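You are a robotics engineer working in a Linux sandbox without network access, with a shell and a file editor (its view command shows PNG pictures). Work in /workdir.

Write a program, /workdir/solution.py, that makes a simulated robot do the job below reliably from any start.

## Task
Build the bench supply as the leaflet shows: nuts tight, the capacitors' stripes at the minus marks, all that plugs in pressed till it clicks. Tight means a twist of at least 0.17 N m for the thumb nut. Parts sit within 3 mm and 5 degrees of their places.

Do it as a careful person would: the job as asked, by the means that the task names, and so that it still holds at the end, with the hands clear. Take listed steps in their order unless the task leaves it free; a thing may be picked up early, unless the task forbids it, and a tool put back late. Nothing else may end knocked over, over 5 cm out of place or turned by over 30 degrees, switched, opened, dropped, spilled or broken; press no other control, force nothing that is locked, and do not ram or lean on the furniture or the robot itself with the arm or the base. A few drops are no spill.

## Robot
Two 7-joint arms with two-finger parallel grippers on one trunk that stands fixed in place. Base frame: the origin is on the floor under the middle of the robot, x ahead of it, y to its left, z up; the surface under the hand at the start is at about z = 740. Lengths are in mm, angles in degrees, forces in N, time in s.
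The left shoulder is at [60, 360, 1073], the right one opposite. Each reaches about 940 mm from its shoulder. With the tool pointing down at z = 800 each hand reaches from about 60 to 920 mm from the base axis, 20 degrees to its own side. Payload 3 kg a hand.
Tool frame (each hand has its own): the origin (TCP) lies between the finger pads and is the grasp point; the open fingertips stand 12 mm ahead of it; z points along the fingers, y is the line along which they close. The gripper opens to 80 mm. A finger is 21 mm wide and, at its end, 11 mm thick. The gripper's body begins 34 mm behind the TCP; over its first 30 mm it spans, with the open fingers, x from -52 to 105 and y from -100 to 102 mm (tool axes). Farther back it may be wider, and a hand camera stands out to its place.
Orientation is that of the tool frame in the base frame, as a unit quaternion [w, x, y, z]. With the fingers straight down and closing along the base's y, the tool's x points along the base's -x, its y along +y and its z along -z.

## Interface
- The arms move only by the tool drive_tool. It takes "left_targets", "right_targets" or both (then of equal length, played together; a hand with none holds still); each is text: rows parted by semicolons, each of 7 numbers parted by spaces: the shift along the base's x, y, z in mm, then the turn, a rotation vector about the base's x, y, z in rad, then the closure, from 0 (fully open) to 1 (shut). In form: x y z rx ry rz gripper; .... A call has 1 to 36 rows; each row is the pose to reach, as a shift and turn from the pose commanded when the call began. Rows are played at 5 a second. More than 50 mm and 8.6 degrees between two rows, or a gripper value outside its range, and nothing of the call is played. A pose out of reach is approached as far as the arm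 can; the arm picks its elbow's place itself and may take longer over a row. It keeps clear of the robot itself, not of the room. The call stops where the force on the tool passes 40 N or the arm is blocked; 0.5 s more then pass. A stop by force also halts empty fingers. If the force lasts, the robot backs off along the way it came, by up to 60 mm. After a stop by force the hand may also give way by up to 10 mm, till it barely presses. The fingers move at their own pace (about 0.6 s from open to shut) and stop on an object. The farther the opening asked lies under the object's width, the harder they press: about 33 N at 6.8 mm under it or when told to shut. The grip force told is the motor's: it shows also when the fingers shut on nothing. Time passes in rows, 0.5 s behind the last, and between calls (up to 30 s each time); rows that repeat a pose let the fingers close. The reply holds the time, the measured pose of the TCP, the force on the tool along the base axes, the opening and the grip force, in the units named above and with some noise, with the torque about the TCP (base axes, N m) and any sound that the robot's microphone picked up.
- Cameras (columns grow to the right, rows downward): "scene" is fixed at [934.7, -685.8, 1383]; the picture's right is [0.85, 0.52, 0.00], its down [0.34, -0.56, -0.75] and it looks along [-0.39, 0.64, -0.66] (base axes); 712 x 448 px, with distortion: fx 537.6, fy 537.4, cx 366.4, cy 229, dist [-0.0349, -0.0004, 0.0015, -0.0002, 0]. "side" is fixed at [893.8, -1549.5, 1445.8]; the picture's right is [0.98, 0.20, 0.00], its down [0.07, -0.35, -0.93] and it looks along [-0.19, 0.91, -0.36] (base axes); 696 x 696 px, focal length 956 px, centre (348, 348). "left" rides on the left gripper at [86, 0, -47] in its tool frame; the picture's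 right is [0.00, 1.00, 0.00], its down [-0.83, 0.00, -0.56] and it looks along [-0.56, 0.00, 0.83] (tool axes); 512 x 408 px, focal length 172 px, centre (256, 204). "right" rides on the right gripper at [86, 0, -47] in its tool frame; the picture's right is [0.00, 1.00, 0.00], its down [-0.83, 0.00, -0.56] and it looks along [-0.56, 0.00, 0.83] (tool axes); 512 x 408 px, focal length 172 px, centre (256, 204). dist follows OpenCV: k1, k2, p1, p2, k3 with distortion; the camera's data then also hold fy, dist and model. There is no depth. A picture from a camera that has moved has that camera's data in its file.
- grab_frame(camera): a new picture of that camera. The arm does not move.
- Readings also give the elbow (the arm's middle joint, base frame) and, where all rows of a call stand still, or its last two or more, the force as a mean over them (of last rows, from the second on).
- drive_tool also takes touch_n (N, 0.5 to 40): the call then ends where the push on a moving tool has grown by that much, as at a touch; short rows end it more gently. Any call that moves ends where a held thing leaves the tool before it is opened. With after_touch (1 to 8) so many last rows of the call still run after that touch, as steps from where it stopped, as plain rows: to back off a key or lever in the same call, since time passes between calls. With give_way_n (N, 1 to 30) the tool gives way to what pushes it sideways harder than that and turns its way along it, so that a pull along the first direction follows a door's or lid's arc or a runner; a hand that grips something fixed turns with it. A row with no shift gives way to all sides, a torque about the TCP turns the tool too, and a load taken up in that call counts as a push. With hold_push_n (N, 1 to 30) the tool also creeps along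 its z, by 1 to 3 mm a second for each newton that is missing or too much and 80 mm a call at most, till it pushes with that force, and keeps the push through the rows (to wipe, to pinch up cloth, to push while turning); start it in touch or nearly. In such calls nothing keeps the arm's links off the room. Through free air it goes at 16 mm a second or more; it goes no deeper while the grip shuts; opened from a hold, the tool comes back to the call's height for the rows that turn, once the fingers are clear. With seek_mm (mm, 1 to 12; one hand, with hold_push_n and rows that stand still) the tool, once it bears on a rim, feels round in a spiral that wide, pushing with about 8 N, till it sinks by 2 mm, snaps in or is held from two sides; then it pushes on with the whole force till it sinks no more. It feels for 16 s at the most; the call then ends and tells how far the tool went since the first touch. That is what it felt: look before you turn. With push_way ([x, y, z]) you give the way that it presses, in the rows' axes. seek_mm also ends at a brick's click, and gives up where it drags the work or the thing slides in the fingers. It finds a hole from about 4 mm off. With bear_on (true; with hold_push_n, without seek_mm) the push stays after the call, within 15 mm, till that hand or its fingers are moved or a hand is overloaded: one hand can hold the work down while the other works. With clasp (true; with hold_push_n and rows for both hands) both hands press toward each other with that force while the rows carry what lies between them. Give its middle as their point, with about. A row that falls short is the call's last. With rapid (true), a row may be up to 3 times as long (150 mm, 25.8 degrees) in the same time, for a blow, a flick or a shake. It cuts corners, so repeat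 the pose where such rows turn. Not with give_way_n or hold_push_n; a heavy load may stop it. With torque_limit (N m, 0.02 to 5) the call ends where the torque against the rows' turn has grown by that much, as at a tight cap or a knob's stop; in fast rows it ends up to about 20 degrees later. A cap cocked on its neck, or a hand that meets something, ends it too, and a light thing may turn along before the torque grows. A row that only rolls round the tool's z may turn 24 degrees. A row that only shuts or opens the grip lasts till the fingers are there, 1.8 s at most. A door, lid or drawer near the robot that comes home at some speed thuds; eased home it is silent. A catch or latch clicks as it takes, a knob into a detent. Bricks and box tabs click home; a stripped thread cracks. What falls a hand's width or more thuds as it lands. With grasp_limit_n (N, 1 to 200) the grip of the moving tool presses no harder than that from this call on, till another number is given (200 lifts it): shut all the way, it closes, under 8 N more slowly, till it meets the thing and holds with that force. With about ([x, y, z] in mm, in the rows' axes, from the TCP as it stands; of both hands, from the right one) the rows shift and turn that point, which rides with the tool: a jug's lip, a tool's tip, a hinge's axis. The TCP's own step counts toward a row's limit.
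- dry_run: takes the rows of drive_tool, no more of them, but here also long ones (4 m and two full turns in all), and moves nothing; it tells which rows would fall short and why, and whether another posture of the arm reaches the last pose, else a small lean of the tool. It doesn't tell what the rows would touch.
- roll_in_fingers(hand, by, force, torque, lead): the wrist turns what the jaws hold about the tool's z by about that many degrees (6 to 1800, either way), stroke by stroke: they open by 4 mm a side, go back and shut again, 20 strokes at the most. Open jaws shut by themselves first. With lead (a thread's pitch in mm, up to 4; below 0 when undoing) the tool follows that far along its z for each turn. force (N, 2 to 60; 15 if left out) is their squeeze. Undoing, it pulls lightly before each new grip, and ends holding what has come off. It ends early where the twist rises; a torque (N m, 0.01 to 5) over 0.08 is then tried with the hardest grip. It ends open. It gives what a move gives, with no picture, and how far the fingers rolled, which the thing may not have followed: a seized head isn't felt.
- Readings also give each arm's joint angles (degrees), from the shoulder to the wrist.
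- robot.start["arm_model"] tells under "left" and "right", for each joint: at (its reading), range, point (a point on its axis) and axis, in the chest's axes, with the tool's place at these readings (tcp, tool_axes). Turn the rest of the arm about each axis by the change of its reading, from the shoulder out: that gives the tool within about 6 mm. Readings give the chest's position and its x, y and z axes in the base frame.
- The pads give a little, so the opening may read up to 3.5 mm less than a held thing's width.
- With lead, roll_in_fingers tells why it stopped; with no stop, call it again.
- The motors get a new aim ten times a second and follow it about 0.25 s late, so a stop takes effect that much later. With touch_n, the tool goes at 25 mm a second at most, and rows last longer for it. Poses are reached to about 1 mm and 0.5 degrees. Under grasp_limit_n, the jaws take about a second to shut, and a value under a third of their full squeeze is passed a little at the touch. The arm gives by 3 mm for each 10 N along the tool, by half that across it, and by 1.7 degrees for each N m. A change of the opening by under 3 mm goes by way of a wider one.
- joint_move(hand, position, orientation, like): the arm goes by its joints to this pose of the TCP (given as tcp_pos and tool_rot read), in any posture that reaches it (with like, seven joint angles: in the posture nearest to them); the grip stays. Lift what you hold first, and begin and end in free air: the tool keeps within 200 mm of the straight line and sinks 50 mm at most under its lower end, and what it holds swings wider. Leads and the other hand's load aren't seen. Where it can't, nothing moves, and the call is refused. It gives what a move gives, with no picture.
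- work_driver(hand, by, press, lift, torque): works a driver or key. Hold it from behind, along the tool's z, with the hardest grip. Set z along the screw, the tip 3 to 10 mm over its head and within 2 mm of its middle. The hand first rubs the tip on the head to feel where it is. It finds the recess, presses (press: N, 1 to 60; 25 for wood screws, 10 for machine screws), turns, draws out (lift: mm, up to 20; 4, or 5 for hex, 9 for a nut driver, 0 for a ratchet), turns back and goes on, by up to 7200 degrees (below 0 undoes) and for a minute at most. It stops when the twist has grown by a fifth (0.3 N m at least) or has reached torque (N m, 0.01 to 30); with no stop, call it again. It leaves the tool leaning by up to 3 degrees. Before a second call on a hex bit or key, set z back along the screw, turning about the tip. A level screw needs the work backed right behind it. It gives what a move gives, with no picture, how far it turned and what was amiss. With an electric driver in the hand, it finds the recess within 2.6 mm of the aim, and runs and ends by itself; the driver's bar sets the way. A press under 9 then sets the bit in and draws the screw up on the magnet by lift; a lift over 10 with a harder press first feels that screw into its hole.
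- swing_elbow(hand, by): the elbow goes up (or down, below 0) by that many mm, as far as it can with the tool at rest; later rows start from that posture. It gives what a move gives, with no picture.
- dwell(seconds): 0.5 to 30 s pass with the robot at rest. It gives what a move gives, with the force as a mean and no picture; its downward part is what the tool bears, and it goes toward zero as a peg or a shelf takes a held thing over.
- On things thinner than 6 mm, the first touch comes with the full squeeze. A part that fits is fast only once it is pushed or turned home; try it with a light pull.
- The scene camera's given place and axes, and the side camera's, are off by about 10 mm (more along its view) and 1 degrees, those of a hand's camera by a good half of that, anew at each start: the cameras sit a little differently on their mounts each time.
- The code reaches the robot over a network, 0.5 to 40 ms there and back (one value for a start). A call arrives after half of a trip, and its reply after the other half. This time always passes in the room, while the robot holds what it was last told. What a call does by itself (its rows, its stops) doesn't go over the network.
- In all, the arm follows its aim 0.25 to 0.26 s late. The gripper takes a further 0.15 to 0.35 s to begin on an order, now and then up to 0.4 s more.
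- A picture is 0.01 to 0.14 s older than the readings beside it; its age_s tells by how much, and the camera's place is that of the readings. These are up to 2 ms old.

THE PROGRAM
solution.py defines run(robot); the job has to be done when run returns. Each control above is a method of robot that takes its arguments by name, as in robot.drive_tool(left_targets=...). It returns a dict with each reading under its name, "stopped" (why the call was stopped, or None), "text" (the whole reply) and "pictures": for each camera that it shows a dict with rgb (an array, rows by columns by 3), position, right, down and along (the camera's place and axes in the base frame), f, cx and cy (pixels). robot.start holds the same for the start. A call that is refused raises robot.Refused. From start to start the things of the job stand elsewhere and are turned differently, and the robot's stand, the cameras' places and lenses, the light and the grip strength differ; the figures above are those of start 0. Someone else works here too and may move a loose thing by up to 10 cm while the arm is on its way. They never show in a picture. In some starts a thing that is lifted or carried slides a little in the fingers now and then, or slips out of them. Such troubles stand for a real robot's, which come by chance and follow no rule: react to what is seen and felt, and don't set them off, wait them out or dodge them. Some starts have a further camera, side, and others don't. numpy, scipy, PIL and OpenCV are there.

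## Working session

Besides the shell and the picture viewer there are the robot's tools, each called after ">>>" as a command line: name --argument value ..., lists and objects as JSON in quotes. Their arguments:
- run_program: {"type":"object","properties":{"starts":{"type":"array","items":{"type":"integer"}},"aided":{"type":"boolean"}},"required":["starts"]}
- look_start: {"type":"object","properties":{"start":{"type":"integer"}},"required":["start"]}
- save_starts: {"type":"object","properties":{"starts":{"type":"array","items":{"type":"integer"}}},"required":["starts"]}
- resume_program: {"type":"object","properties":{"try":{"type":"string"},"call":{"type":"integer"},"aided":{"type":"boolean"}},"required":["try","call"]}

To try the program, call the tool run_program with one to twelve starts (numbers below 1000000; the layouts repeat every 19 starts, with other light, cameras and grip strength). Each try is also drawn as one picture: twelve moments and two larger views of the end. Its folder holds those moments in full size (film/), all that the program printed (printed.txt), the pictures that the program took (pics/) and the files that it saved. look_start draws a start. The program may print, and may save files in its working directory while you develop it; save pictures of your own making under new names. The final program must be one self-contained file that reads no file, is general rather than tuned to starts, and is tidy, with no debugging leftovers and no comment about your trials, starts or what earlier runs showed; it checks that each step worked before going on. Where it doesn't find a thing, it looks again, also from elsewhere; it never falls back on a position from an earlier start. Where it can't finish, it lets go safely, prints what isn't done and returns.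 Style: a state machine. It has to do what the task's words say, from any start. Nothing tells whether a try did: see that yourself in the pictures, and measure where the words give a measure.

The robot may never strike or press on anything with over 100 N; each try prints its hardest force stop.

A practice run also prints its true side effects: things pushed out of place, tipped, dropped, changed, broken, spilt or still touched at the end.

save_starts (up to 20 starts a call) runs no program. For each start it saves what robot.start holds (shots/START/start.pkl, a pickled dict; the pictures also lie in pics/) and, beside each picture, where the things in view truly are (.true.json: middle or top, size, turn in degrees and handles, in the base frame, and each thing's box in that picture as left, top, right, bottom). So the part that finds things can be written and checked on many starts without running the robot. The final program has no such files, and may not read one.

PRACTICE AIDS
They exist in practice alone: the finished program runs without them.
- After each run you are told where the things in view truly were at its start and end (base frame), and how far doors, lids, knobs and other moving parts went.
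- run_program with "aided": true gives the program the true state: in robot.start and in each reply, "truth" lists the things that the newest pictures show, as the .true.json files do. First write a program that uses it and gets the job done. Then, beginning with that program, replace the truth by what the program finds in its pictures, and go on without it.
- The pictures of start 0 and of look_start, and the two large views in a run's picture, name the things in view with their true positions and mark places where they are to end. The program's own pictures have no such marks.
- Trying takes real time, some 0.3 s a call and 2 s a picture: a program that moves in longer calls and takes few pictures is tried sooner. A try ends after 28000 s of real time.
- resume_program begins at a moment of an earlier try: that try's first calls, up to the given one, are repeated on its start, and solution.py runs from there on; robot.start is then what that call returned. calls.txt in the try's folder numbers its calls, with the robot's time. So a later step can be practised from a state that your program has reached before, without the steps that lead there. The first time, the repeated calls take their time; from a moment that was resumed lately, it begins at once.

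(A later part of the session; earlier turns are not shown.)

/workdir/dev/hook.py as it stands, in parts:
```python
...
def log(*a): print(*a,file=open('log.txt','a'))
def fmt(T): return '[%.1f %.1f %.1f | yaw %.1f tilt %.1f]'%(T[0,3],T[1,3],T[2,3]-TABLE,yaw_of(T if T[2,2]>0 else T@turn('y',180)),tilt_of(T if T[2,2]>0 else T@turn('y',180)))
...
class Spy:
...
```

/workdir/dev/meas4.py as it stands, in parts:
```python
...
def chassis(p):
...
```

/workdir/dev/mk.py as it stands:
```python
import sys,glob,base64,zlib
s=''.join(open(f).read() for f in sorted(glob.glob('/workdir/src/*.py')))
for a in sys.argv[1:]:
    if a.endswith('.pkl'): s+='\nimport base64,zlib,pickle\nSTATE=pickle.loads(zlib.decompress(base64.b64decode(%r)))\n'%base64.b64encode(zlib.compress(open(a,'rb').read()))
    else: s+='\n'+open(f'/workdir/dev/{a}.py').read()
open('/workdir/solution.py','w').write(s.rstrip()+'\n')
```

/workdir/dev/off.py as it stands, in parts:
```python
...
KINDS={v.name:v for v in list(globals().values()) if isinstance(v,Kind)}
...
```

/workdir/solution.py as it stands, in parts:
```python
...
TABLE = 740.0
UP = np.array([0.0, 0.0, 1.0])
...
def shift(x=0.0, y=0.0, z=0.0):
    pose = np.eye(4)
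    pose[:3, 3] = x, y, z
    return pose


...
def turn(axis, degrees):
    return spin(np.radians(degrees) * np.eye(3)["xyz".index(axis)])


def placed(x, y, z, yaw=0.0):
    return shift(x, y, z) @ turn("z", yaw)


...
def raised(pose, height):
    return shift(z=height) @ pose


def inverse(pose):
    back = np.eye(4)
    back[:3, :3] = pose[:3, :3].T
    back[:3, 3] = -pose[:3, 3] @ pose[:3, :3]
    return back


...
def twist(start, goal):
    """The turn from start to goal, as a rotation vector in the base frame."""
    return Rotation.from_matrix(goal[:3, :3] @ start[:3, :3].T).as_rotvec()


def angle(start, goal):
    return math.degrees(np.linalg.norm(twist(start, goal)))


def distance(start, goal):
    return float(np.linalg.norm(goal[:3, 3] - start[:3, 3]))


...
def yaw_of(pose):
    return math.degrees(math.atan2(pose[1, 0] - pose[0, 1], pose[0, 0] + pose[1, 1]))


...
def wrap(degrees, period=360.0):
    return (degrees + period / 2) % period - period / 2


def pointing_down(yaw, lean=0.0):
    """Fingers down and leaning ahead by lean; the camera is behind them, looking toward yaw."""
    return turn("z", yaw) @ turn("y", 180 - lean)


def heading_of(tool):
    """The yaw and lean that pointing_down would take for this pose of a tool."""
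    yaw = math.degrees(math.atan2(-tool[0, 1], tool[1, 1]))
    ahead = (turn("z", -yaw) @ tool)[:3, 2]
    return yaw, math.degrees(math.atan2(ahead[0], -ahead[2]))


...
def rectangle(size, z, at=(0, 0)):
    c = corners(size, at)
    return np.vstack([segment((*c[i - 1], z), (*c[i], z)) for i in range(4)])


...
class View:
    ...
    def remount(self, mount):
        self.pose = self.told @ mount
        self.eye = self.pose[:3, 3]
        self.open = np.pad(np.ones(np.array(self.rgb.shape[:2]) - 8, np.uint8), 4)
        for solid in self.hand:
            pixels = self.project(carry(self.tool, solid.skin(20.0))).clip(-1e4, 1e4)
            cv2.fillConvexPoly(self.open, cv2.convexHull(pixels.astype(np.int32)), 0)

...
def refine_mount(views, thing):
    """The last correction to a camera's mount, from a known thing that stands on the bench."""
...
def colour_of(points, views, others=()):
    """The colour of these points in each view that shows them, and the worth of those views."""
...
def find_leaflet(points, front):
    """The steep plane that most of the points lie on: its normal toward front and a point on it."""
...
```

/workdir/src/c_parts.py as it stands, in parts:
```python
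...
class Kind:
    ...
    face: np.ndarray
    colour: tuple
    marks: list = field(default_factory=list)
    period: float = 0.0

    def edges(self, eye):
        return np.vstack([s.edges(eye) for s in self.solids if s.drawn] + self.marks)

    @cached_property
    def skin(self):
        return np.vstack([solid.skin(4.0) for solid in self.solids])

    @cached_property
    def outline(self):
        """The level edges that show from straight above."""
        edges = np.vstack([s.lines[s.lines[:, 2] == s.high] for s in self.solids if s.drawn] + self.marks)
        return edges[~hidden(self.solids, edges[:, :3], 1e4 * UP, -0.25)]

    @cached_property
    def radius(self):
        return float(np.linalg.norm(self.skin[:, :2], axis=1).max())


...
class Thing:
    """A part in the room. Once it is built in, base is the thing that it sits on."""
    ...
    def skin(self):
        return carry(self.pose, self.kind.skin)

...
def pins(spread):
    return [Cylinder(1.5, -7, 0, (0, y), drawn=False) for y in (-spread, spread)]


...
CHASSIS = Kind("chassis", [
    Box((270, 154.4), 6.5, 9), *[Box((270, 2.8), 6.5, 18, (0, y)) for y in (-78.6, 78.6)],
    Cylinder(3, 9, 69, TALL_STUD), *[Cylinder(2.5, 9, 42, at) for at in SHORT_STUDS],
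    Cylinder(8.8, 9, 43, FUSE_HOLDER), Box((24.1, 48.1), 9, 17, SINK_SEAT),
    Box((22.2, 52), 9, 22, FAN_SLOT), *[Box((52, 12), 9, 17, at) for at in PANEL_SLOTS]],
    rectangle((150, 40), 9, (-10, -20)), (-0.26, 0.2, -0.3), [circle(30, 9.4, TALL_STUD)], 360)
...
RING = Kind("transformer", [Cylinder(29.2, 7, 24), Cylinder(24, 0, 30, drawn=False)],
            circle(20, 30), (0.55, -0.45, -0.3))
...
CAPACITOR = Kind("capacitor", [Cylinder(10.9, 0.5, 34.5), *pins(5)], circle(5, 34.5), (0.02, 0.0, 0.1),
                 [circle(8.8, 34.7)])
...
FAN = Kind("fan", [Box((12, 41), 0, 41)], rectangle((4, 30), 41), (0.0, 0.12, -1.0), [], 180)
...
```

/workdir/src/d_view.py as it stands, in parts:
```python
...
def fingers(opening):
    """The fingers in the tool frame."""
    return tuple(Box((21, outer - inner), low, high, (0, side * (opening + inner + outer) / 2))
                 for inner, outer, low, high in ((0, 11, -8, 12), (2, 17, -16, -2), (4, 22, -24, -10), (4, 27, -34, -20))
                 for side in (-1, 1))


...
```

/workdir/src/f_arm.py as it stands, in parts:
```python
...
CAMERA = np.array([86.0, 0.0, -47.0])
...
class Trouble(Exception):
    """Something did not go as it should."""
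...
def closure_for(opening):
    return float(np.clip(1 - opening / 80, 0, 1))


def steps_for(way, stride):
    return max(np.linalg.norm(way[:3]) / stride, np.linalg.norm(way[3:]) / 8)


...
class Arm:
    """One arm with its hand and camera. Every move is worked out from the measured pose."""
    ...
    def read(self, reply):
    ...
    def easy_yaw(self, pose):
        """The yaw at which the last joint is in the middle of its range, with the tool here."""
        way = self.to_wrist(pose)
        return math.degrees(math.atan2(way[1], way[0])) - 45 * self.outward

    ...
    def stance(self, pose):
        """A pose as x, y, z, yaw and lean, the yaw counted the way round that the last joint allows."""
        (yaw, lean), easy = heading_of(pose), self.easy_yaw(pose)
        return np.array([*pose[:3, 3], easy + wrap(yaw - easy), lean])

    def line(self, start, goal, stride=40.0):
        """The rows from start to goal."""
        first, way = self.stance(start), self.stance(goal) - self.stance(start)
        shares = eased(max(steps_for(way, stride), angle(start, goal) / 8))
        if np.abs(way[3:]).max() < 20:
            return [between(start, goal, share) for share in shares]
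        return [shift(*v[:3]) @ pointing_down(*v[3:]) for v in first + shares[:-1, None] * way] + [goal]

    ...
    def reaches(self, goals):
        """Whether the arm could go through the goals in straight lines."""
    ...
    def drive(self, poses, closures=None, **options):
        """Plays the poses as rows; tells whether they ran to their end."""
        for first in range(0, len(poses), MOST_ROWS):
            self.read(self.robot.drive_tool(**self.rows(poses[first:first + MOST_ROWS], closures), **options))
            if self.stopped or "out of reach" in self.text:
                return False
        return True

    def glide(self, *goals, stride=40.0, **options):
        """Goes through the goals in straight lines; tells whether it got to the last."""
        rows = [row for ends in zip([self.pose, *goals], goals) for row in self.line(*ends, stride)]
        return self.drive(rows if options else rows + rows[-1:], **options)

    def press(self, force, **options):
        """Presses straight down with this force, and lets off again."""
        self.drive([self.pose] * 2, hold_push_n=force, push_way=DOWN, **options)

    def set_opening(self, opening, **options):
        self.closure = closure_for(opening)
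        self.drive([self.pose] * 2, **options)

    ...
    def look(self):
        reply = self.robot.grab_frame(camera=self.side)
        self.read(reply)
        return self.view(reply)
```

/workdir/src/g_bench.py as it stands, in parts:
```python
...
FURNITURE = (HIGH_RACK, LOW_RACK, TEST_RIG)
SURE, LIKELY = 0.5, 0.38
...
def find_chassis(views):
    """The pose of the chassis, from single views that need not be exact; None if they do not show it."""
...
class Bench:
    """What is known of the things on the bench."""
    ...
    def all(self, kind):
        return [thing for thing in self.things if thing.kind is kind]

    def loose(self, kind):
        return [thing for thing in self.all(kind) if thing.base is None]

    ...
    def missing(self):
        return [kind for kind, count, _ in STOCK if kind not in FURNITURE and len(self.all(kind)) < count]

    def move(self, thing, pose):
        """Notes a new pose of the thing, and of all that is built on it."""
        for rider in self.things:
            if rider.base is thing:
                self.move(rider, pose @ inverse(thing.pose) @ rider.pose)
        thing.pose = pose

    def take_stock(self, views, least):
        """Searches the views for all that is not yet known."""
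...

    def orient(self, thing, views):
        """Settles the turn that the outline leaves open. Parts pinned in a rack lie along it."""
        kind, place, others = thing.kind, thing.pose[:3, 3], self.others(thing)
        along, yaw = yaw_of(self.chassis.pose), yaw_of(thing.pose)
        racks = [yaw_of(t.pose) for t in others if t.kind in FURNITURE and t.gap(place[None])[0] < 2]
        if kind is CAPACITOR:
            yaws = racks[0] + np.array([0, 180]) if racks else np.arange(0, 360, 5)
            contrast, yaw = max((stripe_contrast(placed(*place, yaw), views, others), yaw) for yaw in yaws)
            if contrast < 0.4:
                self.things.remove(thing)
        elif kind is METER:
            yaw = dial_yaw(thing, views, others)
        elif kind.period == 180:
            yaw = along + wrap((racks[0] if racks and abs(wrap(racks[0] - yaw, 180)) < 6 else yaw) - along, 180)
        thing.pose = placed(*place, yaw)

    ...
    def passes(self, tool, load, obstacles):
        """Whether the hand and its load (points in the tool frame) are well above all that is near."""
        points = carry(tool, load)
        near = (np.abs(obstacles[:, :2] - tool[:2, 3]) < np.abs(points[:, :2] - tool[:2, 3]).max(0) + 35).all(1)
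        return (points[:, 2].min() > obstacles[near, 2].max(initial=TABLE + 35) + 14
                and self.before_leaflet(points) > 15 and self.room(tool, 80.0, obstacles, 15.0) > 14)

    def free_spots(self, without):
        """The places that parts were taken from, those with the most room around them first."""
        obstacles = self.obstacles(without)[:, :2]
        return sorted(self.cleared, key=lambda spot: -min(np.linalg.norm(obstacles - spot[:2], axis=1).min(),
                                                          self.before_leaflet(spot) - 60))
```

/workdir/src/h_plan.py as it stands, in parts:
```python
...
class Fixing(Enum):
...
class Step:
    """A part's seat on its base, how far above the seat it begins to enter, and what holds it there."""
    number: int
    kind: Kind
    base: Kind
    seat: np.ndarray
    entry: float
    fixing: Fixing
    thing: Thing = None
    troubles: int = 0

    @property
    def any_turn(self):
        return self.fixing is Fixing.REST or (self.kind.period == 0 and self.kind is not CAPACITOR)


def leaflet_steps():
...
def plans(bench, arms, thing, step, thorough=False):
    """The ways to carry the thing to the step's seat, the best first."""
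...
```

```bash
cd /workdir && cat > src/i_job.py <<'E'
# ---------------------------------------------------------------- the job

# Where each hand's camera looks from, in the chassis's frame: x, y, z, yaw from that frame's y, and lean.
VIEWPOINTS = {
    "right": ((190, 60, 190, -90, 0), (200, 90, 200, -50, 10), (230, -80, 250, 0, 0), (250, -210, 170, 0, 0),
              (170, -70, 210, 0, 25), (50, 20, 220, 0, -15), (100, -40, 190, 60, 0), (200, 130, 200, 140, -15),
              (310, 100, 210, 140, -25)),
    "left": ((-230, -120, 250, 0, 0), (-255, -130, 170, 0, 0), (-145, -72, 190, 0, 25), (-5, -60, 190, 0, 0),
             (-60, 90, 220, 0, -20), (-195, 50, 170, 0, 0), (-275, 30, 190, -60, 0), (-145, 10, 190, -90, 0),
             (-145, 110, 190, -130, 0))}
MOST_TROUBLES = 6
TIGHT = 0.25


class State(Enum):
    SURVEY = "survey"
    CHOOSE = "choose"
    SEARCH = "search"
    PICK = "pick"
    CARRY = "carry"
    INSERT = "insert"
    FASTEN = "fasten"
    RELEASE = "release"
    CHECK = "check"
    RECOVER = "recover"
    GIVE_UP = "give_up"
    FINISH = "finish"
    DONE = "done"


class Job:
    """The state machine. Each state is a method that returns the next state or raises Trouble."""

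    def __init__(self, robot):
        self.robot, self.sounds = robot, []
        self.arms = [Arm(robot, side, self.sounds) for side in ("right", "left")]
        self.arm, self.bench = self.arms[0], None
        self.todo, self.plan, self.held = leaflet_steps(), None, None
        self.blocked = []

    def run(self):
        state = State.SURVEY
        while state is not State.DONE:
            try:
                state = getattr(self, state.value)()
            except (Trouble, self.robot.Refused) as trouble:
                print(f"{state.value}: {trouble}")
                state = {State.GIVE_UP: State.FINISH, State.FINISH: State.DONE}.get(state, State.RECOVER)

    # -------- states

    def survey(self):
        """Finds the chassis, then looks all round it with each hand, which also calibrates the cameras."""
        glimpses = [arm.view(self.robot.start) for arm in self.arms]
        for arm in self.arms:
            arm.glide(arm.home)
        pose = find_chassis(glimpses)
        if pose is None:
            pose = find_chassis(self.overviews())
        if pose is None:
            raise Trouble("the chassis is not to be seen")
        bench = Bench(Thing(CHASSIS, pose))
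        views, points = [], []
        for arm in self.arms:
            self.use(arm)
            own = [self.look_from(bench.chassis.pose, *viewpoint) for viewpoint in VIEWPOINTS[arm.side]]
            points.append(self.calibrate(own, bench.chassis))
            views += own
        bench.chassis.pose = fit(CHASSIS, bench.chassis.pose, views)[0]
        bench.leaflet = find_leaflet(np.vstack(points), bench.chassis.pose[:3, 3])
        bench.take_stock(views, SURE)
        self.bench = bench
        return State.CHOOSE

    def choose(self):
        """Plans the next step. A part that is awkward to bring in one go is first put on a free spot."""
        self.plan = None
        if not self.todo:
            return State.FINISH
        step, bench = self.todo[0], self.bench
        if not bench.loose(step.kind):
            return State.SEARCH
        self.plan = self.best_plan([step])
        if step.kind.stands and (self.plan is None or self.plan.score < 0.4) and step.kind is not RING:
            spots = bench.free_spots(bench.loose(step.kind)[0])[:2]
            rests = [Step(step.number, step.kind, CHASSIS, inverse(bench.chassis.pose) @ shift(*spot), 0, Fixing.REST)
                     for spot in spots]
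            detour = None if step.rested else self.best_plan(rests)
            if detour and (self.plan is None or self.plan.end.ease < 0.5 or detour.score > self.plan.score + 0.2):
                self.plan = detour
        if self.plan is None:
            raise Trouble(f"there is no way to take the {step.kind.name}")
        return State.PICK

    def search(self):
        """Looks over the bench again for what has been moved or lost."""
        kind, bench, views = self.todo[0].kind, self.bench, []
        for arm in sorted(self.arms, key=lambda arm: arm is not self.arm):
            self.use(arm)
            views += [self.look_from(bench.chassis.pose, *viewpoint) for viewpoint in VIEWPOINTS[arm.side]]
            bench.review(views)
            if bench.loose(kind):
                return State.CHOOSE
        raise Trouble(f"the {kind.name} is not to be found")

    def pick(self):
        """Looks at the part from close by, takes it and lifts it."""
        plan, thing = self.plan, self.plan.thing
        self.use(plan.arm)
        arm = self.arm
        arm.closure = closure_for(plan.pick.opening)
        self.travel(raised(plan.approach, 45))
        pose, sureness = judge(thing.kind, thing.pose, [arm.look()], self.bench.others(thing))
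        if sureness < 0.3:
            self.bench.things.remove(thing)
            raise Trouble(f"the {thing.kind.name} is no longer where it was")
        thing.pose = pose
        if not all(arm.glide(raised(plan.approach, height), stride=stride, touch_n=5)
                   for height, stride in ((4, 8), (0, 3))):
            self.blocked.append(plan.approach)
            raise Trouble(f"something is in the way to the {thing.kind.name}")
        arm.set_opening(0, grasp_limit_n=200)
        if not self.grips():
            raise Trouble(f"the fingers did not get the {thing.kind.name}")
        x, _, z = (inverse(arm.pose) @ thing.pose @ plan.grasp)[:3, 3]
        self.held = shift(x, 0, z) @ inverse(plan.grasp)
        if abs(pose[2, 3] - TABLE) < 1:
            self.bench.cleared.append(pose[:3, 3])
        if not arm.glide(raised(arm.pose, 8 - thing.kind.skin[:, 2].min()), stride=5):
            raise Trouble(f"the {thing.kind.name} did not come up")
        return State.CARRY

    def carry(self):
        """Brings the part over its seat and looks at both."""
        step = self.plan.step
        self.travel(raised(self.goal(), step.entry + 25))
        view = self.arm.look()
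        self.check_hold(view)
        if step.fixing is not Fixing.REST:
            self.check_base(view)
        return State.INSERT

    def insert(self):
        """Lowers the part into its seat, feeling for the way in where it lands on a rim."""
        arm, step = self.arm, self.plan.step
        for height, stride in ((8, 6), (4, 2), (1.5, 2)):
            arm.glide(raised(self.goal(), step.entry + height), stride=stride, touch_n=4)
        heard = len(self.sounds)
        arm.glide(raised(self.goal(), -4), stride=2, touch_n=4)
        if step.fixing is Fixing.REST:
            return State.RELEASE

        def clicked():
            return self.sounds[heard:][-1:] == ["snap"]

        if not clicked():
            arm.press(9)
        if not clicked() and self.height() > step.entry - 3:
            arm.press(10, seek_mm=4)
        for force in (14, 20) if step.fixing is Fixing.PLUG and self.height() < step.entry - 3 else ():
            if not clicked():
                arm.press(force)
        seated = {Fixing.PLUG: clicked() or (step.kind is FAN and self.height() < 1.5),
                  Fixing.STACK: self.height() < 2.5, Fixing.SCREW: self.height() < 10}[step.fixing]
        if not (seated and self.grips()):
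            raise Trouble(f"the {step.kind.name} did not go in")
        return State.FASTEN if step.fixing is Fixing.SCREW else State.RELEASE

    def fasten(self):
        """Spins the nut down with a light grip, stroke by stroke, then tightens it with a hard one."""
        arm, seat = self.arm, self.base().pose @ self.plan.step.seat
        height, snug = max(self.height(), 0), False
        seat[:2, 3] = (arm.pose @ self.held)[:2, 3]
        self.held = None
        for _ in range(20):
            start = shift(*seat[:3, 3] + (height + 23) * UP) @ pointing_down(0)
            start = start @ turn("z", -arm.easy_yaw(start) - 140)
            arm.set_opening(33)
            if not arm.drive(arm.line(arm.pose, start, turning=22), rapid=True):
                raise Trouble("the hand cannot turn round the nut")
            arm.set_opening(0, grasp_limit_n=200 if snug else 12)
            if not self.grips():
                raise Trouble("the nut is not on its stud")
            angles = np.arange(2, 61, 2) if snug else np.arange(22, 287, 22)
            arm.drive([arm.pose @ shift(z=a / 360) @ turn("z", a) for a in angles], torque_limit=TIGHT if snug else 0.1)
            resisted = "torque grew" in arm.text
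            if snug and resisted:
                return State.RELEASE
            height, snug = max(height - angles[-1] / 360, 0), resisted
        raise Trouble("the nut does not get tight")

    def release(self):
        """Lets go and draws the hand up."""
        arm, plan = self.arm, self.plan
        resting = plan.step.fixing is Fixing.REST
        plan.thing.pose = arm.pose @ self.held if resting else self.base().pose @ plan.seat
        self.held = None
        arm.set_opening(plan.end.opening)
        arm.glide(raised(arm.pose, 10), stride=5)
        arm.glide(raised(arm.pose, 30))
        return State.CHECK

    def check(self):
        """Looks whether the part sits where it should."""
        step, thing, bench = self.plan.step, self.plan.thing, self.bench
        view = self.arm.look()
        if step.fixing is Fixing.REST:
            thing.pose = placed(*thing.pose[:2, 3], TABLE, yaw_of(thing.pose))
            self.todo[0].rested = True
            return State.CHOOSE
        pose, sureness = judge(thing.kind, thing.pose, [view], bench.others(thing))
        thing.base = self.base()
        self.todo.remove(step)
        return State.CHOOSE

    def recover(self):
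        """Backs off after trouble, and goes on with the part still in hand or else from a new look."""
        self.todo[0].troubles += 1
        if self.todo[0].troubles > MOST_TROUBLES:
            return State.GIVE_UP
        if self.bench is None:
            return State.SURVEY
        arm = self.arm
        if self.held is not None and self.grips():
            arm.glide(raised(arm.pose, max(self.plan.step.entry + 5 - self.height(), 2)), stride=4)
            return State.CARRY
        if self.held is not None:
            self.bench.things.remove(self.plan.thing)
        self.held = None
        if self.plan:
            arm.set_opening(self.plan.pick.opening)
        arm.glide(raised(arm.pose, 40), stride=10)
        return State.SEARCH

    def give_up(self):
        """Puts down what the hand holds."""
        if self.held is not None and self.grips():
            arm, thing = self.arm, self.plan.thing
            spot = self.bench.free_spots(thing)[0]
            goal = placed(*spot, yaw_of(arm.pose @ self.held)) @ inverse(self.held)
            self.travel(raised(goal, 50))
            arm.glide(raised(goal, -5), stride=3, touch_n=4)
            self.held = None
            arm.set_opening(self.plan.end.opening)
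        return State.FINISH

    def finish(self):
        """Tells what is not done, and takes the hand away."""
        for step in self.todo:
            print(f"not done: step {step.number}, the {step.kind.name} that {step.fixing.value}")
        self.travel(self.arm.home)
        return State.DONE

    # -------- moving

    def use(self, arm):
        """Only one arm is over the bench at a time."""
        if arm is not self.arm:
            self.travel(self.arm.home)
        self.arm = arm

    def travel(self, goal):
        """Goes up, across and down to the goal, as low as is clear of everything."""
        arm, goals = self.arm, [goal]
        if self.bench:
            load, thing = np.vstack([finger.skin(100.0) for finger in fingers(round(arm.opening))[:2]]), None
            if self.held is not None:
                thing = self.plan.thing
                load = np.vstack([load, carry(self.held, thing.kind.skin)])
            obstacles = self.bench.obstacles(thing)
            for height in TABLE + np.arange(60, 300, 12):
                start, end = (raised(pose, max(height - pose[2, 3], 0)) for pose in (arm.pose, goal))
                if all(self.bench.passes(pose, load, obstacles) for pose in [start] + arm.line(start, end)):
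                    break
            goals = [pose for pose, near in ((start, arm.pose), (end, goal)) if distance(pose, near) > 1] + goals
        if not arm.glide(*goals):
            raise Trouble("the arm was stopped on its way")

    def best_plan(self, steps):
        """The best plan for one of these steps that the arm can really follow."""
        for thorough in (False, True):
            found = [plan for step in steps for thing in self.bench.loose(step.kind)
                     for plan in plans(self.bench, self.arms, thing, step, thorough)
                     if not any(distance(plan.approach, pose) < 6 and angle(plan.approach, pose) < 12
                                for pose in self.blocked)]
            tried = []
            for plan in sorted(found, key=lambda plan: -plan.score):
                end = self.bench.all(plan.step.base)[0].pose @ plan.seat @ plan.grasp
                if len(tried) > 15 or any(angle(plan.approach, a) < 5 and angle(end, b) < 60 for a, b in tried):
                    continue
                tried.append((plan.approach, end))
                over, above = raised(plan.approach, 90), raised(end, 90)
                if plan.arm.reaches([over, plan.approach, over, above, end]):
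                    return plan
        return None

    # -------- looking and feeling

    def look_from(self, frame, x, y, z, yaw, lean):
        """A picture with the camera at this place in the frame, facing yaw from the frame's y."""
        self.arm.closure = 0.0
        tool = frame @ shift(x, y, z) @ pointing_down(90 + yaw, lean) @ shift(*-CAMERA)
        if distance(tool, self.arm.pose) > 0 and self.arm.pose[2, 3] < TABLE + 100:
            self.arm.glide(raised(self.arm.pose, TABLE + 120 - self.arm.pose[2, 3]))
        self.arm.glide(tool)
        return self.arm.look()

    def overviews(self):
        """Pictures from high above the bench, one after the other."""
        for y, yaw in itertools.product((0, -200, 200), (-45, -90)):
            yield self.look_from(shift(z=TABLE), 450, y, 330, yaw, 0)

    def calibrate(self, views, chassis):
        """Learns the mount and the colour cast of the camera in use; returns the points found on the way."""
        arm = self.arm
        for view in views:
            view.remount(np.eye(4))
            view.bench_colour = np.zeros(3)
        mount, points = calibrate(views)
        for view in views:
            view.remount(mount)
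        chassis.pose = fit(CHASSIS, chassis.pose, views, reaches=(8, 6, 4, 3, 2))[0]
        arm.mount = mount @ refine_mount(views, chassis)
        for view in views:
            view.remount(arm.mount)
        around = np.vstack([rectangle((300 + gap, 190 + gap), 0)[:, :3] for gap in (0, 20, 40)])
        arm.bench_colour = np.median(colour_of(carry(chassis.pose, around), views, [chassis])[0], axis=0)
        for view in views:
            view.bench_colour = arm.bench_colour
        return points

    def base(self):
        return self.bench.all(self.plan.step.base)[0]

    def goal(self):
        """The tool's pose at which the part in hand sits in its seat."""
        return self.base().pose @ self.plan.seat @ inverse(self.held)

    def height(self):
        """How far the part in hand is above its seat."""
        return (self.arm.pose @ self.held)[2, 3] - (self.base().pose @ self.plan.seat)[2, 3]

    def grips(self):
        return self.arm.closure == 1 and -4 < self.arm.opening - self.plan.grip.width < 3

    def check_hold(self, view):
        """Sees how the part lies in the fingers."""
        arm, thing = self.arm, self.plan.thing
        if not self.grips():
            raise Trouble(f"the {thing.kind.name} is no longer in the fingers")
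        others, believed = self.bench.others(thing), arm.pose @ self.held
        level = placed(*believed[:3, 3], heading_of(arm.pose)[0])
        pose, share = fit(thing.kind, believed, [view], others, (3, 0.7, 0, 0, 0, 2 * (thing.kind.period == 360)), level)
        slid, slid_share = fit(thing.kind, believed, [view], others, (6, 0.7, 6, 0, 10, 2), arm.pose)
        if slid_share > share + 0.15 and distance(slid, believed) > 2.5:
            pose = slid
        thing.pose, self.held = pose, inverse(arm.pose) @ pose

    def check_base(self, view):
        """Sees where the chassis stands now, and the board or panel on it if the part is to go there."""
        bench, base = self.bench, self.base()
        pose, share = fit(CHASSIS, bench.chassis.pose, [view], bench.others(bench.chassis))
        if share < 0.35:
            raise Trouble("the chassis is no longer where it was")
        bench.move(bench.chassis, pose)
        if base is not bench.chassis:
            bench.move(base, fit(base.kind, base.pose, [view], bench.others(base), (1, 1, 0, 0, 0, 0.6))[0])


def run(robot):
    Job(robot).run()
E
python3 - <<'E'
def sub(f,a,b):
    s=open(f).read();assert s.count(a)==1,(f,a,s.count(a));open(f,'w').write(s.replace(a,b))
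sub('src/h_plan.py','''    thing: Thing = None
    troubles: int = 0
''','''    troubles: int = 0
    rested: bool = False
''')
sub('src/c_parts.py','''    @cached_property
    def radius(self):''','''    @cached_property
    def stands(self):
        """Whether it can stand on the bench, having no pins."""
        return self.skin[:, 2].min() > -1

    @cached_property
    def radius(self):''')
sub('src/f_arm.py','''def steps_for(way, stride):
    return max(np.linalg.norm(way[:3]) / stride, np.linalg.norm(way[3:]) / 8)''','''def steps_for(way, stride, turning=8.0):
    return max(np.linalg.norm(way[:3]) / stride, np.linalg.norm(way[3:]) / turning)''')
sub('src/f_arm.py','''stride=40.0):
        """The rows''','''stride=40.0, turning=8.0):
        """The rows''')
sub('src/f_arm.py','max(steps_for(way, stride), angle(start, goal) / 8)','max(steps_for(way, stride, turning), angle(start, goal) / turning)')
sub('src/g_bench.py','''    def orient(self''','''    def review(self, views):
        """Forgets the loose things that the views show to be gone, and searches for all that is missing."""
        for thing in [t for t in self.things[1:] if t.base is None and t.kind not in FURNITURE]:
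            others = self.others(thing)
            in_sight = colour_of(carry(thing.pose, thing.kind.face[:, :3]), views, others)[1].sum() > 1
            if in_sight and judge(thing.kind, thing.pose, views, others)[1] < 0.25:
                self.things.remove(thing)
        self.take_stock(views, LIKELY)

    def orient(self''')
E
cat >> dev/hook.py <<'E'
E
cat > dev/trace.py <<'E'
_depth=[0]
def _wrap_state(name):
    f=getattr(Job,name)
    def g(self,*a):
        t0=time.process_time();log('>>',name,self.todo[0].kind.name if self.todo else '')
        try: r=f(self,*a)
        except Exception as e: log('!! TROUBLE',name,repr(e));raise
        if name=='choose' and self.plan:
            p=self.plan;log('plan',p.thing.kind.name,p.step.fixing.name,p.arm.side,'score %.2f ease %.2f/%.2f tip %s w %s skew %s lean %s yaw %.0f->%.0f open %s/%s cpu %.0f'%(p.score,p.pick.ease,p.end.ease,p.grip.tip,p.grip.width,p.grip.skew,p.lean,p.pick.stance[3],p.end.stance[3],round(p.pick.opening),round(p.end.opening),time.process_time()-t0),fmt(p.thing.pose))
        if name in('survey','search'):
            log('stock',[(t.kind.name,fmt(t.pose)) for t in self.bench.things if t.base is None],'missing',[k.name for k in self.bench.missing()],'cpu %.0f'%(time.process_time()-t0),'call',self.robot.n)
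        if name in('survey','search','check'):
            b=self.bench;pickle.dump(dict(things=[(t.kind.name,t.pose,b.things.index(t.base) if t.base else None) for t in b.things],leaflet=b.leaflet,cleared=b.cleared,mounts={a.side:a.mount for a in self.arms},colours={a.side:a.bench_colour for a in self.arms},todo=len(self.todo),arm=self.arm.side,rested=bool(self.todo and self.todo[0].rested)),open('st_%03d.pkl'%self.robot.n,'wb'))
        return r
    setattr(Job,name,g)
for _s in State:
    if _s is not State.DONE: _wrap_state(_s.value)
import sys
_fit=fit
def fit(kind,pose,views,others=(),freedom=None,axes=None,**k):
    p,q=_fit(kind,pose,views,others,freedom,axes,**k);who=sys._getframe(1).f_code.co_name
    if who.startswith('check'):
        A=axes if axes is not None else pose;d=(p[:3,3]-pose[:3,3])@A[:3,:3];r=np.degrees(twist(pose,p))@A[:3,:3]
        log('fit',who,kind.name,d.round(1),r.round(1),'%.2f'%q)
    return p,q
_judge=judge
def judge(kind,pose,views,others):
    p,q=_judge(kind,pose,views,others);who=sys._getframe(1).f_code.co_name
    if who in('pick','check'): log('judge',who,kind.name,(inverse(pose)@p)[:3,3].round(1),'%.1f'%wrap(yaw_of(p)-yaw_of(pose)),'%.2f'%q)
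    return p,q
_drive=Arm.drive;_job=[None]
def _drive2(self,*a,**k):
    r=_drive(self,*a,**k);j=_job[0]
    if j and j.held is not None and j.plan and ('touch_n' in k or 'hold_push_n' in k):
        e=inverse(j.base().pose@j.plan.seat)@self.pose@j.held;log('      err',e[:3,3].round(1),np.degrees(twist(np.eye(4),e)).round(1))
    return r
Arm.drive=_drive2
def run(robot):
    j=_job[0]=Job(Spy(robot))
    if 'STATE' in globals():
        S=STATE;K={v.name:v for v in globals().values() if isinstance(v,Kind)};T=[Thing(K[n],p) for n,p,_ in S['things']]
        for t,(_,_,i) in zip(T,S['things']): t.base=None if i is None else T[i]
        b=j.bench=Bench(T[0]);b.things=T;b.leaflet=S['leaflet'];b.cleared=S['cleared'];j.todo=j.todo[len(j.todo)-S['todo']:];j.todo[0].rested=S['rested']
        for a in j.arms: a.mount=S['mounts'][a.side];a.bench_colour=S['colours'][a.side]
        j.arm=[a for a in j.arms if a.side==S['arm']][0];j.survey=lambda:State.CHOOSE
    j.run();log('END',len(j.todo),j.sounds)
E
python3 dev/mk.py hook trace && python3 -c "
import ast;ast.parse(open('solution.py').read())" && cat > dev/d3.py <<'E'
exec(open('/workdir/dev/off.py').read())
import time
class R:
    start=pickle.load(open('shots/1/start.pkl','rb'));Refused=KeyError
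    def dry_run(**k): return dict(text='')
for f in sys.argv[1:]:
    S=pickle.load(open(f,'rb'));T=[Thing(KINDS[e[0]],e[1]) for e in S['things']]
    j=Job(R);b=j.bench=Bench(T[0]);b.things=T;b.leaflet=S['leaflet'];o=[];t0=time.time()
    for t in b.all(CAPACITOR): t.pose=placed(*t.pose[:3,3],-45)
    for a in j.arms: a.pose=a.home
    while j.todo:
        st=j.todo[0]
        try: j.choose()
        except Trouble: o.append('%s NONE'%st.kind.name[:4]);t=b.loose(st.kind)[0];t.base=b.all(st.base)[0];t.pose=t.base.pose@st.seat;j.todo.pop(0);continue
        p=j.plan;t=p.thing;o.append('%s%s %s%.2f%s%s%s'%('REST-' if p.step is not st else '',st.kind.name[:4],p.arm.side[0],p.score,'/%d'%p.lean if p.lean else '','^%d'%p.grip.tip if p.grip.cost else '','s%d'%p.grip.skew if p.grip.skew else ''))
        if abs(t.pose[2,3]-TABLE)<1: b.cleared.append(t.pose[:3,3])
        t.pose=j.base().pose@p.seat;p.arm.pose=t.pose@p.grasp
        if p.step is st: t.base=j.base();j.todo.pop(0)
        else: st.rested=True
    print(f[6:-4],'%.0fs'%(time.time()-t0),'; '.join(o))
E
(OMP_NUM_THREADS=1 python3 dev/d3.py dev/b_005*.pkl dev/b_014_start0.pkl & OMP_NUM_THREADS=1 python3 dev/d3.py dev/b_014_start[258].pkl; wait)
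```

```text
005_start10 33s spac r0.96; spac r0.97; tran r0.03; boar r0.97; clam r0.99; thum r0.99; thum r0.98; thum r0.97; capa r0.97; capa r0.73/-17^24; rela r0.98; rect r0.98; fuse r0.89/-10; heat r0.97; fan r0.88/-17; pane r0.95; mete r0.07/17; red  r0.77/-10^8; blue r0.74/-31
005_start4 17s spac r0.96; spac r0.97; tran r0.03; boar r0.96; clam r0.99; thum r0.99; thum r0.98; thum r0.98; capa r0.97; capa r0.71/17^24; rela r0.98; rect r0.98; fuse r0.91/10; heat r0.97; fan r0.92/10; pane r0.95; mete r0.58/-24; red  r0.92/-10; blue r0.83/-24
014_start0 40s spac r0.96; spac r0.97; tran r0.03; boar r0.97; clam r0.99; thum r0.99; thum r0.98; thum r0.97; capa r0.97; capa r0.71/17^24; rela r0.98; rect r0.98; fuse r0.91/10; heat r0.97; fan r0.84/-17; pane r0.95; mete r0.46/17^22; red  r0.20/-24^8; blue r0.61/-45^8
014_start2 53s spac r0.96; spac r0.96; tran r0.03; boar r0.96; clam r0.99; thum r0.99; thum r0.97; thum r0.97; capa r0.97; capa r0.74/-17^24; rela r0.98; rect r0.98; fuse r0.91/10; heat r0.97; REST-fan r0.44/17; fan r0.96; pane r0.95; mete r0.60/-17^22; red  r0.90/-10; blue r0.45/-45^8
014_start5 19s spac r0.96; spac r0.96; tran r0.03; boar r0.96; clam r0.99; thum r0.99; thum r0.98; thum r0.97; capa r0.97; capa r0.73/-17^24; rela r0.98; rect r0.98; fuse r0.91/10; heat r0.97; REST-fan r0.69/-38; fan r0.97; pane r0.95; mete r0.57/-24; red  r0.76/-31; blue r0.90/-10
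014_start8 24s spac r0.96; spac r0.97; tran r0.03; boar r0.96; clam r0.99; thum r0.99; thum r0.98; thum r0.97; capa r0.97; capa r0.73/-17^24; rela r0.98; rect r0.98; fuse r0.91/10; heat r0.97; REST-fan r-0.18/-45^27s-24; fan r0.95; pane r0.95; mete r0.75/10; red  r0.74/-31; blue r0.81/-24
```

```bash
cd /workdir && python3 - <<'E'
def sub(f,a,b):
    s=open(f).read();assert s.count(a)==1,(f,a,s.count(a));open(f,'w').write(s.replace(a,b))
sub('src/i_job.py','''        for arm in sorted(self.arms, key=lambda arm: arm is not self.arm):
''','''        for arm in list(self.arms):
''')
sub('src/i_job.py','''            self.travel(self.arm.home)
        self.arm = arm
''','''            self.travel(self.arm.home)
            self.arms = self.arms[::-1]
''')
sub('src/i_job.py','''        self.arm, self.bench = self.arms[0], None
        self.todo, self.plan, self.held = leaflet_steps(), None, None
        self.blocked = []
''','''        self.todo, self.blocked = leaflet_steps(), []
        self.bench = self.plan = self.held = None

    @property
    def arm(self):
        """The arm in use; the other one waits at its home."""
        return self.arms[0]
''')
sub('dev/trace.py',"j.arm=[a for a in j.arms if a.side==S['arm']][0];","j.arms.sort(key=lambda a:a.side!=S['arm']);")
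E
python3 dev/mk.py hook trace
```

```text
(no output)
```

>>> run_program --starts '[1,4,0,8]'

```text
start 1: the program crashed; ended at 14 s after 4 calls; force stops 0; side effects: none; picture: runs/015_start1/film.png
truly, at the start (base frame, mm): supply chassis middle [598.0, -62.0, 774.0], turned -41.0 degrees; ring transformer middle [364.0, 108.0, 755.0], turned -37.0 degrees; clamp disc middle [427.0, 25.0, 746.0], turned -43.0 degrees; board spacer middle [538.0, 110.0, 747.0], turned -71.0 degrees; board spacer middle [482.0, 188.0, 747.0], turned -8.0 degrees; regulator board middle [576.0, 187.0, 757.0], turned -45.0 degrees; cooling fan middle [901.0, -216.0, 760.0], turned -39.0 degrees; thumb nut middle [408.0, 182.0, 748.0], turned -34.0 degrees; thumb nut middle [443.0, 91.0, 748.0], turned -37.0 degrees; thumb nut middle [488.0, 68.0, 748.0], turned -52.0 degrees; smoothing capacitor middle [732.0, -286.0, 765.0], turned -45.0 degrees; smoothing capacitor middle [770.0, -325.0, 765.0], turned -45.0 degrees; square rectifier middle [694.0, -248.0, 755.0], turned -45.0 degrees; cube relay middle [750.0, -192.0, 780.0], turned -45.0 degrees; fuse carrier middle [786.0, -228.0, 765.0], turned -45.0 degrees; heat sink middle [824.0, -265.0, 791.0], turned -45.0 degrees
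truly, at the end (base frame, mm): supply chassis middle [598.0, -62.0, 774.0], turned -41.0 degrees; ring transformer middle [364.0, 108.0, 755.0], turned -37.0 degrees; clamp disc middle [427.0, 25.0, 746.0], turned -43.0 degrees; board spacer middle [538.0, 110.0, 747.0], turned -71.0 degrees; board spacer middle [482.0, 188.0, 747.0], turned -8.0 degrees; regulator board middle [576.0, 187.0, 757.0], turned -45.0 degrees; cooling fan middle [901.0, -216.0, 760.0], turned -39.0 degrees; thumb nut middle [408.0, 182.0, 748.0], turned -34.0 degrees; thumb nut middle [443.0, 91.0, 748.0], turned -37.0 degrees; thumb nut middle [488.0, 68.0, 748.0], turned -52.0 degrees; smoothing capacitor middle [732.0, -286.0, 765.0], turned -45.0 degrees; smoothing capacitor middle [770.0, -325.0, 765.0], turned -45.0 degrees; square rectifier middle [694.0, -248.0, 755.0], turned -45.0 degrees; cube relay middle [750.0, -192.0, 780.0], turned -45.0 degrees; fuse carrier middle [786.0, -228.0, 765.0], turned -45.0 degrees; heat sink middle [824.0, -265.0, 791.0], turned -45.0 degrees
Traceback (most recent call last):
  File "solution.py", line 1518, in run
    j.run();log('END',len(j.todo),j.sounds)
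    ~~~~~^^
  File "solution.py", line 1105, in run
    state = getattr(self, state.value)()
  File "solution.py", line 1478, in g
    try: r=f(self,*a)
           ~^^^^^^^^^
  File "solution.py", line 1126, in survey
    own = [self.look_from(bench.chassis.pose, *viewpoint) for viewpoint in VIEWPOINTS[arm.side]]
           ~~~~~~~~~~~~~~^^^^^^^^^^^^^^^^^^^^^^^^^^^^^^^^
  File "solution.py", line 1366, in look_from
    return self.arm.look()
           ~~~~~~~~~~~~~^^
  File "solution.py", line 1457, in _look2
    v=_look(self);_cnt[0]+=1;v.name='w%03d_%s'%(_cnt[0],self.side)
  File "solution.py", line 766, in look
    self.read(reply)
    ~~~~~~~~~^^^^^^^
  File "solution.py", line 685, in read
    w, x, y, z = reply[self.side + "_tool_rot"]
                 ~~~~~^^^^^^^^^^^^^^^^^^^^^^^^^
KeyError: 'right_tool_rot'

start 4: the program crashed; ended at 15 s after 4 calls; force stops 0; side effects: none; picture: runs/015_start4/film.png
truly, at the start (base frame, mm): supply chassis middle [606.0, -76.0, 774.0], turned -55.0 degrees; ring transformer middle [369.0, 85.0, 755.0], turned -48.0 degrees; clamp disc middle [415.0, 2.0, 746.0], turned -34.0 degrees; board spacer middle [471.0, 193.0, 747.0], turned -27.0 degrees; board spacer middle [518.0, 141.0, 747.0], turned -20.0 degrees; regulator board middle [576.0, 187.0, 757.0], turned -45.0 degrees; cooling fan middle [816.0, -121.0, 760.0], turned -41.0 degrees; thumb nut middle [458.0, 48.0, 748.0], turned -37.0 degrees; thumb nut middle [442.0, 125.0, 748.0], turned -71.0 degrees; thumb nut middle [491.0, 86.0, 748.0], turned -45.0 degrees; smoothing capacitor middle [732.0, -286.0, 765.0], turned -45.0 degrees; smoothing capacitor middle [770.0, -325.0, 765.0], turned -45.0 degrees; square rectifier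 middle [694.0, -248.0, 755.0], turned -45.0 degrees; cube relay middle [750.0, -192.0, 780.0], turned -45.0 degrees; fuse carrier middle [786.0, -228.0, 765.0], turned -45.0 degrees; heat sink middle [824.0, -265.0, 791.0], turned -45.0 degrees
truly, at the end (base frame, mm): supply chassis middle [606.0, -76.0, 774.0], turned -55.0 degrees; ring transformer middle [369.0, 85.0, 755.0], turned -48.0 degrees; clamp disc middle [415.0, 2.0, 746.0], turned -34.0 degrees; board spacer middle [471.0, 193.0, 747.0], turned -27.0 degrees; board spacer middle [518.0, 141.0, 747.0], turned -20.0 degrees; regulator board middle [576.0, 187.0, 757.0], turned -45.0 degrees; cooling fan middle [816.0, -121.0, 760.0], turned -41.0 degrees; thumb nut middle [458.0, 48.0, 748.0], turned -37.0 degrees; thumb nut middle [442.0, 125.0, 748.0], turned -71.0 degrees; thumb nut middle [491.0, 86.0, 748.0], turned -45.0 degrees; smoothing capacitor middle [732.0, -286.0, 765.0], turned -45.0 degrees; smoothing capacitor middle [770.0, -325.0, 765.0], turned -45.0 degrees; square rectifier middle [694.0, -248.0, 755.0], turned -45.0 degrees; cube relay middle [750.0, -192.0, 780.0], turned -45.0 degrees; fuse carrier middle [786.0, -228.0, 765.0], turned -45.0 degrees; heat sink middle [824.0, -265.0, 791.0], turned -45.0 degrees
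Traceback (most recent call last):
  File "solution.py", line 1518, in run
    j.run();log('END',len(j.todo),j.sounds)
    ~~~~~^^
  File "solution.py", line 1105, in run
    state = getattr(self, state.value)()
  File "solution.py", line 1478, in g
    try: r=f(self,*a)
           ~^^^^^^^^^
  File "solution.py", line 1126, in survey
    own = [self.look_from(bench.chassis.pose, *viewpoint) for viewpoint in VIEWPOINTS[arm.side]]
           ~~~~~~~~~~~~~~^^^^^^^^^^^^^^^^^^^^^^^^^^^^^^^^
  File "solution.py", line 1366, in look_from
    return self.arm.look()
           ~~~~~~~~~~~~~^^
  File "solution.py", line 1457, in _look2
    v=_look(self);_cnt[0]+=1;v.name='w%03d_%s'%(_cnt[0],self.side)
  File "solution.py", line 766, in look
    self.read(reply)
    ~~~~~~~~~^^^^^^^
  File "solution.py", line 685, in read
    w, x, y, z = reply[self.side + "_tool_rot"]
                 ~~~~~^^^^^^^^^^^^^^^^^^^^^^^^^
KeyError: 'right_tool_rot'

start 0: the program crashed; ended at 15 s after 4 calls; force stops 0; side effects: none; picture: runs/015_start0/film.png
truly, at the start (base frame, mm): supply chassis middle [610.0, -46.0, 774.0], turned -40.0 degrees; ring transformer middle [381.0, 87.0, 755.0], turned -45.0 degrees; clamp disc middle [424.0, 28.0, 746.0], turned -45.0 degrees; board spacer middle [454.0, 171.0, 747.0], turned -76.0 degrees; board spacer middle [534.0, 127.0, 747.0], turned -34.0 degrees; regulator board middle [576.0, 187.0, 757.0], turned -45.0 degrees; cooling fan middle [872.0, -286.0, 760.0], turned -34.0 degrees; thumb nut middle [405.0, 182.0, 748.0], turned -55.0 degrees; thumb nut middle [431.0, 132.0, 748.0], turned -25.0 degrees; thumb nut middle [492.0, 86.0, 748.0], turned -31.0 degrees; smoothing capacitor middle [732.0, -286.0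, 765.0], turned -45.0 degrees; smoothing capacitor middle [770.0, -325.0, 765.0], turned -45.0 degrees; square rectifier middle [694.0, -248.0, 755.0], turned -45.0 degrees; cube relay middle [750.0, -192.0, 780.0], turned -45.0 degrees; fuse carrier middle [786.0, -228.0, 765.0], turned -45.0 degrees; heat sink middle [824.0, -265.0, 791.0], turned -45.0 degrees
truly, at the end (base frame, mm): supply chassis middle [610.0, -46.0, 774.0], turned -40.0 degrees; ring transformer middle [381.0, 87.0, 755.0], turned -45.0 degrees; clamp disc middle [424.0, 28.0, 746.0], turned -45.0 degrees; board spacer middle [454.0, 171.0, 747.0], turned -76.0 degrees; board spacer middle [534.0, 127.0, 747.0], turned -34.0 degrees; regulator board middle [576.0, 187.0, 757.0], turned -45.0 degrees; cooling fan middle [872.0, -286.0, 760.0], turned -34.0 degrees; thumb nut middle [405.0, 182.0, 748.0], turned -55.0 degrees; thumb nut middle [431.0, 132.0, 748.0], turned -25.0 degrees; thumb nut middle [492.0, 86.0, 748.0], turned -31.0 degrees; smoothing capacitor middle [732.0, -286.0, 765.0], turned -45.0 degrees; smoothing capacitor middle [770.0, -325.0, 765.0], turned -45.0 degrees; square rectifier middle [694.0, -248.0, 755.0], turned -45.0 degrees; cube relay middle [750.0, -192.0, 780.0], turned -45.0 degrees; fuse carrier middle [786.0, -228.0, 765.0], turned -45.0 degrees; heat sink middle [824.0, -265.0, 791.0], turned -45.0 degrees
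Traceback (most recent call last):
  File "solution.py", line 1518, in run
    j.run();log('END',len(j.todo),j.sounds)
    ~~~~~^^
  File "solution.py", line 1105, in run
    state = getattr(self, state.value)()
  File "solution.py", line 1478, in g
    try: r=f(self,*a)
           ~^^^^^^^^^
  File "solution.py", line 1126, in survey
    own = [self.look_from(bench.chassis.pose, *viewpoint) for viewpoint in VIEWPOINTS[arm.side]]
           ~~~~~~~~~~~~~~^^^^^^^^^^^^^^^^^^^^^^^^^^^^^^^^
  File "solution.py", line 1366, in look_from
    return self.arm.look()
           ~~~~~~~~~~~~~^^
  File "solution.py", line 1457, in _look2
    v=_look(self);_cnt[0]+=1;v.name='w%03d_%s'%(_cnt[0],self.side)
  File "solution.py", line 766, in look
    self.read(reply)
    ~~~~~~~~~^^^^^^^
  File "solution.py", line 685, in read
    w, x, y, z = reply[self.side + "_tool_rot"]
                 ~~~~~^^^^^^^^^^^^^^^^^^^^^^^^^
KeyError: 'right_tool_rot'

start 8: the program crashed; ended at 20 s after 4 calls; force stops 0; side effects: none; picture: runs/015_start8/film.png
truly, at the start (base frame, mm): supply chassis middle [591.0, -61.0, 774.0], turned -50.0 degrees; ring transformer middle [368.0, 101.0, 755.0], turned -47.0 degrees; clamp disc middle [410.0, 26.0, 746.0], turned -49.0 degrees; board spacer middle [531.0, 125.0, 747.0], turned -72.0 degrees; board spacer middle [465.0, 178.0, 747.0], turned -22.0 degrees; regulator board middle [576.0, 187.0, 757.0], turned -45.0 degrees; cooling fan middle [931.0, -197.0, 760.0], turned -27.0 degrees; thumb nut middle [390.0, 169.0, 748.0], turned -36.0 degrees; thumb nut middle [426.0, 141.0, 748.0], turned -47.0 degrees; thumb nut middle [462.0, 97.0, 748.0], turned -53.0 degrees; smoothing capacitor middle [732.0, -286.0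, 765.0], turned -45.0 degrees; smoothing capacitor middle [770.0, -325.0, 765.0], turned -45.0 degrees; square rectifier middle [694.0, -248.0, 755.0], turned -45.0 degrees; cube relay middle [750.0, -192.0, 780.0], turned -45.0 degrees; fuse carrier middle [786.0, -228.0, 765.0], turned -45.0 degrees; heat sink middle [824.0, -265.0, 791.0], turned -45.0 degrees
truly, at the end (base frame, mm): supply chassis middle [591.0, -61.0, 774.0], turned -50.0 degrees; ring transformer middle [368.0, 101.0, 755.0], turned -47.0 degrees; clamp disc middle [410.0, 26.0, 746.0], turned -49.0 degrees; board spacer middle [531.0, 125.0, 747.0], turned -72.0 degrees; board spacer middle [465.0, 178.0, 747.0], turned -22.0 degrees; regulator board middle [576.0, 187.0, 757.0], turned -45.0 degrees; cooling fan middle [931.0, -197.0, 760.0], turned -27.0 degrees; thumb nut middle [390.0, 169.0, 748.0], turned -36.0 degrees; thumb nut middle [426.0, 141.0, 748.0], turned -47.0 degrees; thumb nut middle [462.0, 97.0, 748.0], turned -53.0 degrees; smoothing capacitor middle [732.0, -286.0, 765.0], turned -45.0 degrees; smoothing capacitor middle [770.0, -325.0, 765.0], turned -45.0 degrees; square rectifier middle [694.0, -248.0, 755.0], turned -45.0 degrees; cube relay middle [750.0, -192.0, 780.0], turned -45.0 degrees; fuse carrier middle [786.0, -228.0, 765.0], turned -45.0 degrees; heat sink middle [824.0, -265.0, 791.0], turned -45.0 degrees
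Traceback (most recent call last):
  File "solution.py", line 1518, in run
    j.run();log('END',len(j.todo),j.sounds)
    ~~~~~^^
  File "solution.py", line 1105, in run
    state = getattr(self, state.value)()
  File "solution.py", line 1478, in g
    try: r=f(self,*a)
           ~^^^^^^^^^
  File "solution.py", line 1126, in survey
    own = [self.look_from(bench.chassis.pose, *viewpoint) for viewpoint in VIEWPOINTS[arm.side]]
           ~~~~~~~~~~~~~~^^^^^^^^^^^^^^^^^^^^^^^^^^^^^^^^
  File "solution.py", line 1366, in look_from
    return self.arm.look()
           ~~~~~~~~~~~~~^^
  File "solution.py", line 1457, in _look2
    v=_look(self);_cnt[0]+=1;v.name='w%03d_%s'%(_cnt[0],self.side)
  File "solution.py", line 766, in look
    self.read(reply)
    ~~~~~~~~~^^^^^^^
  File "solution.py", line 685, in read
    w, x, y, z = reply[self.side + "_tool_rot"]
                 ~~~~~^^^^^^^^^^^^^^^^^^^^^^^^^
KeyError: 'right_tool_rot'
```

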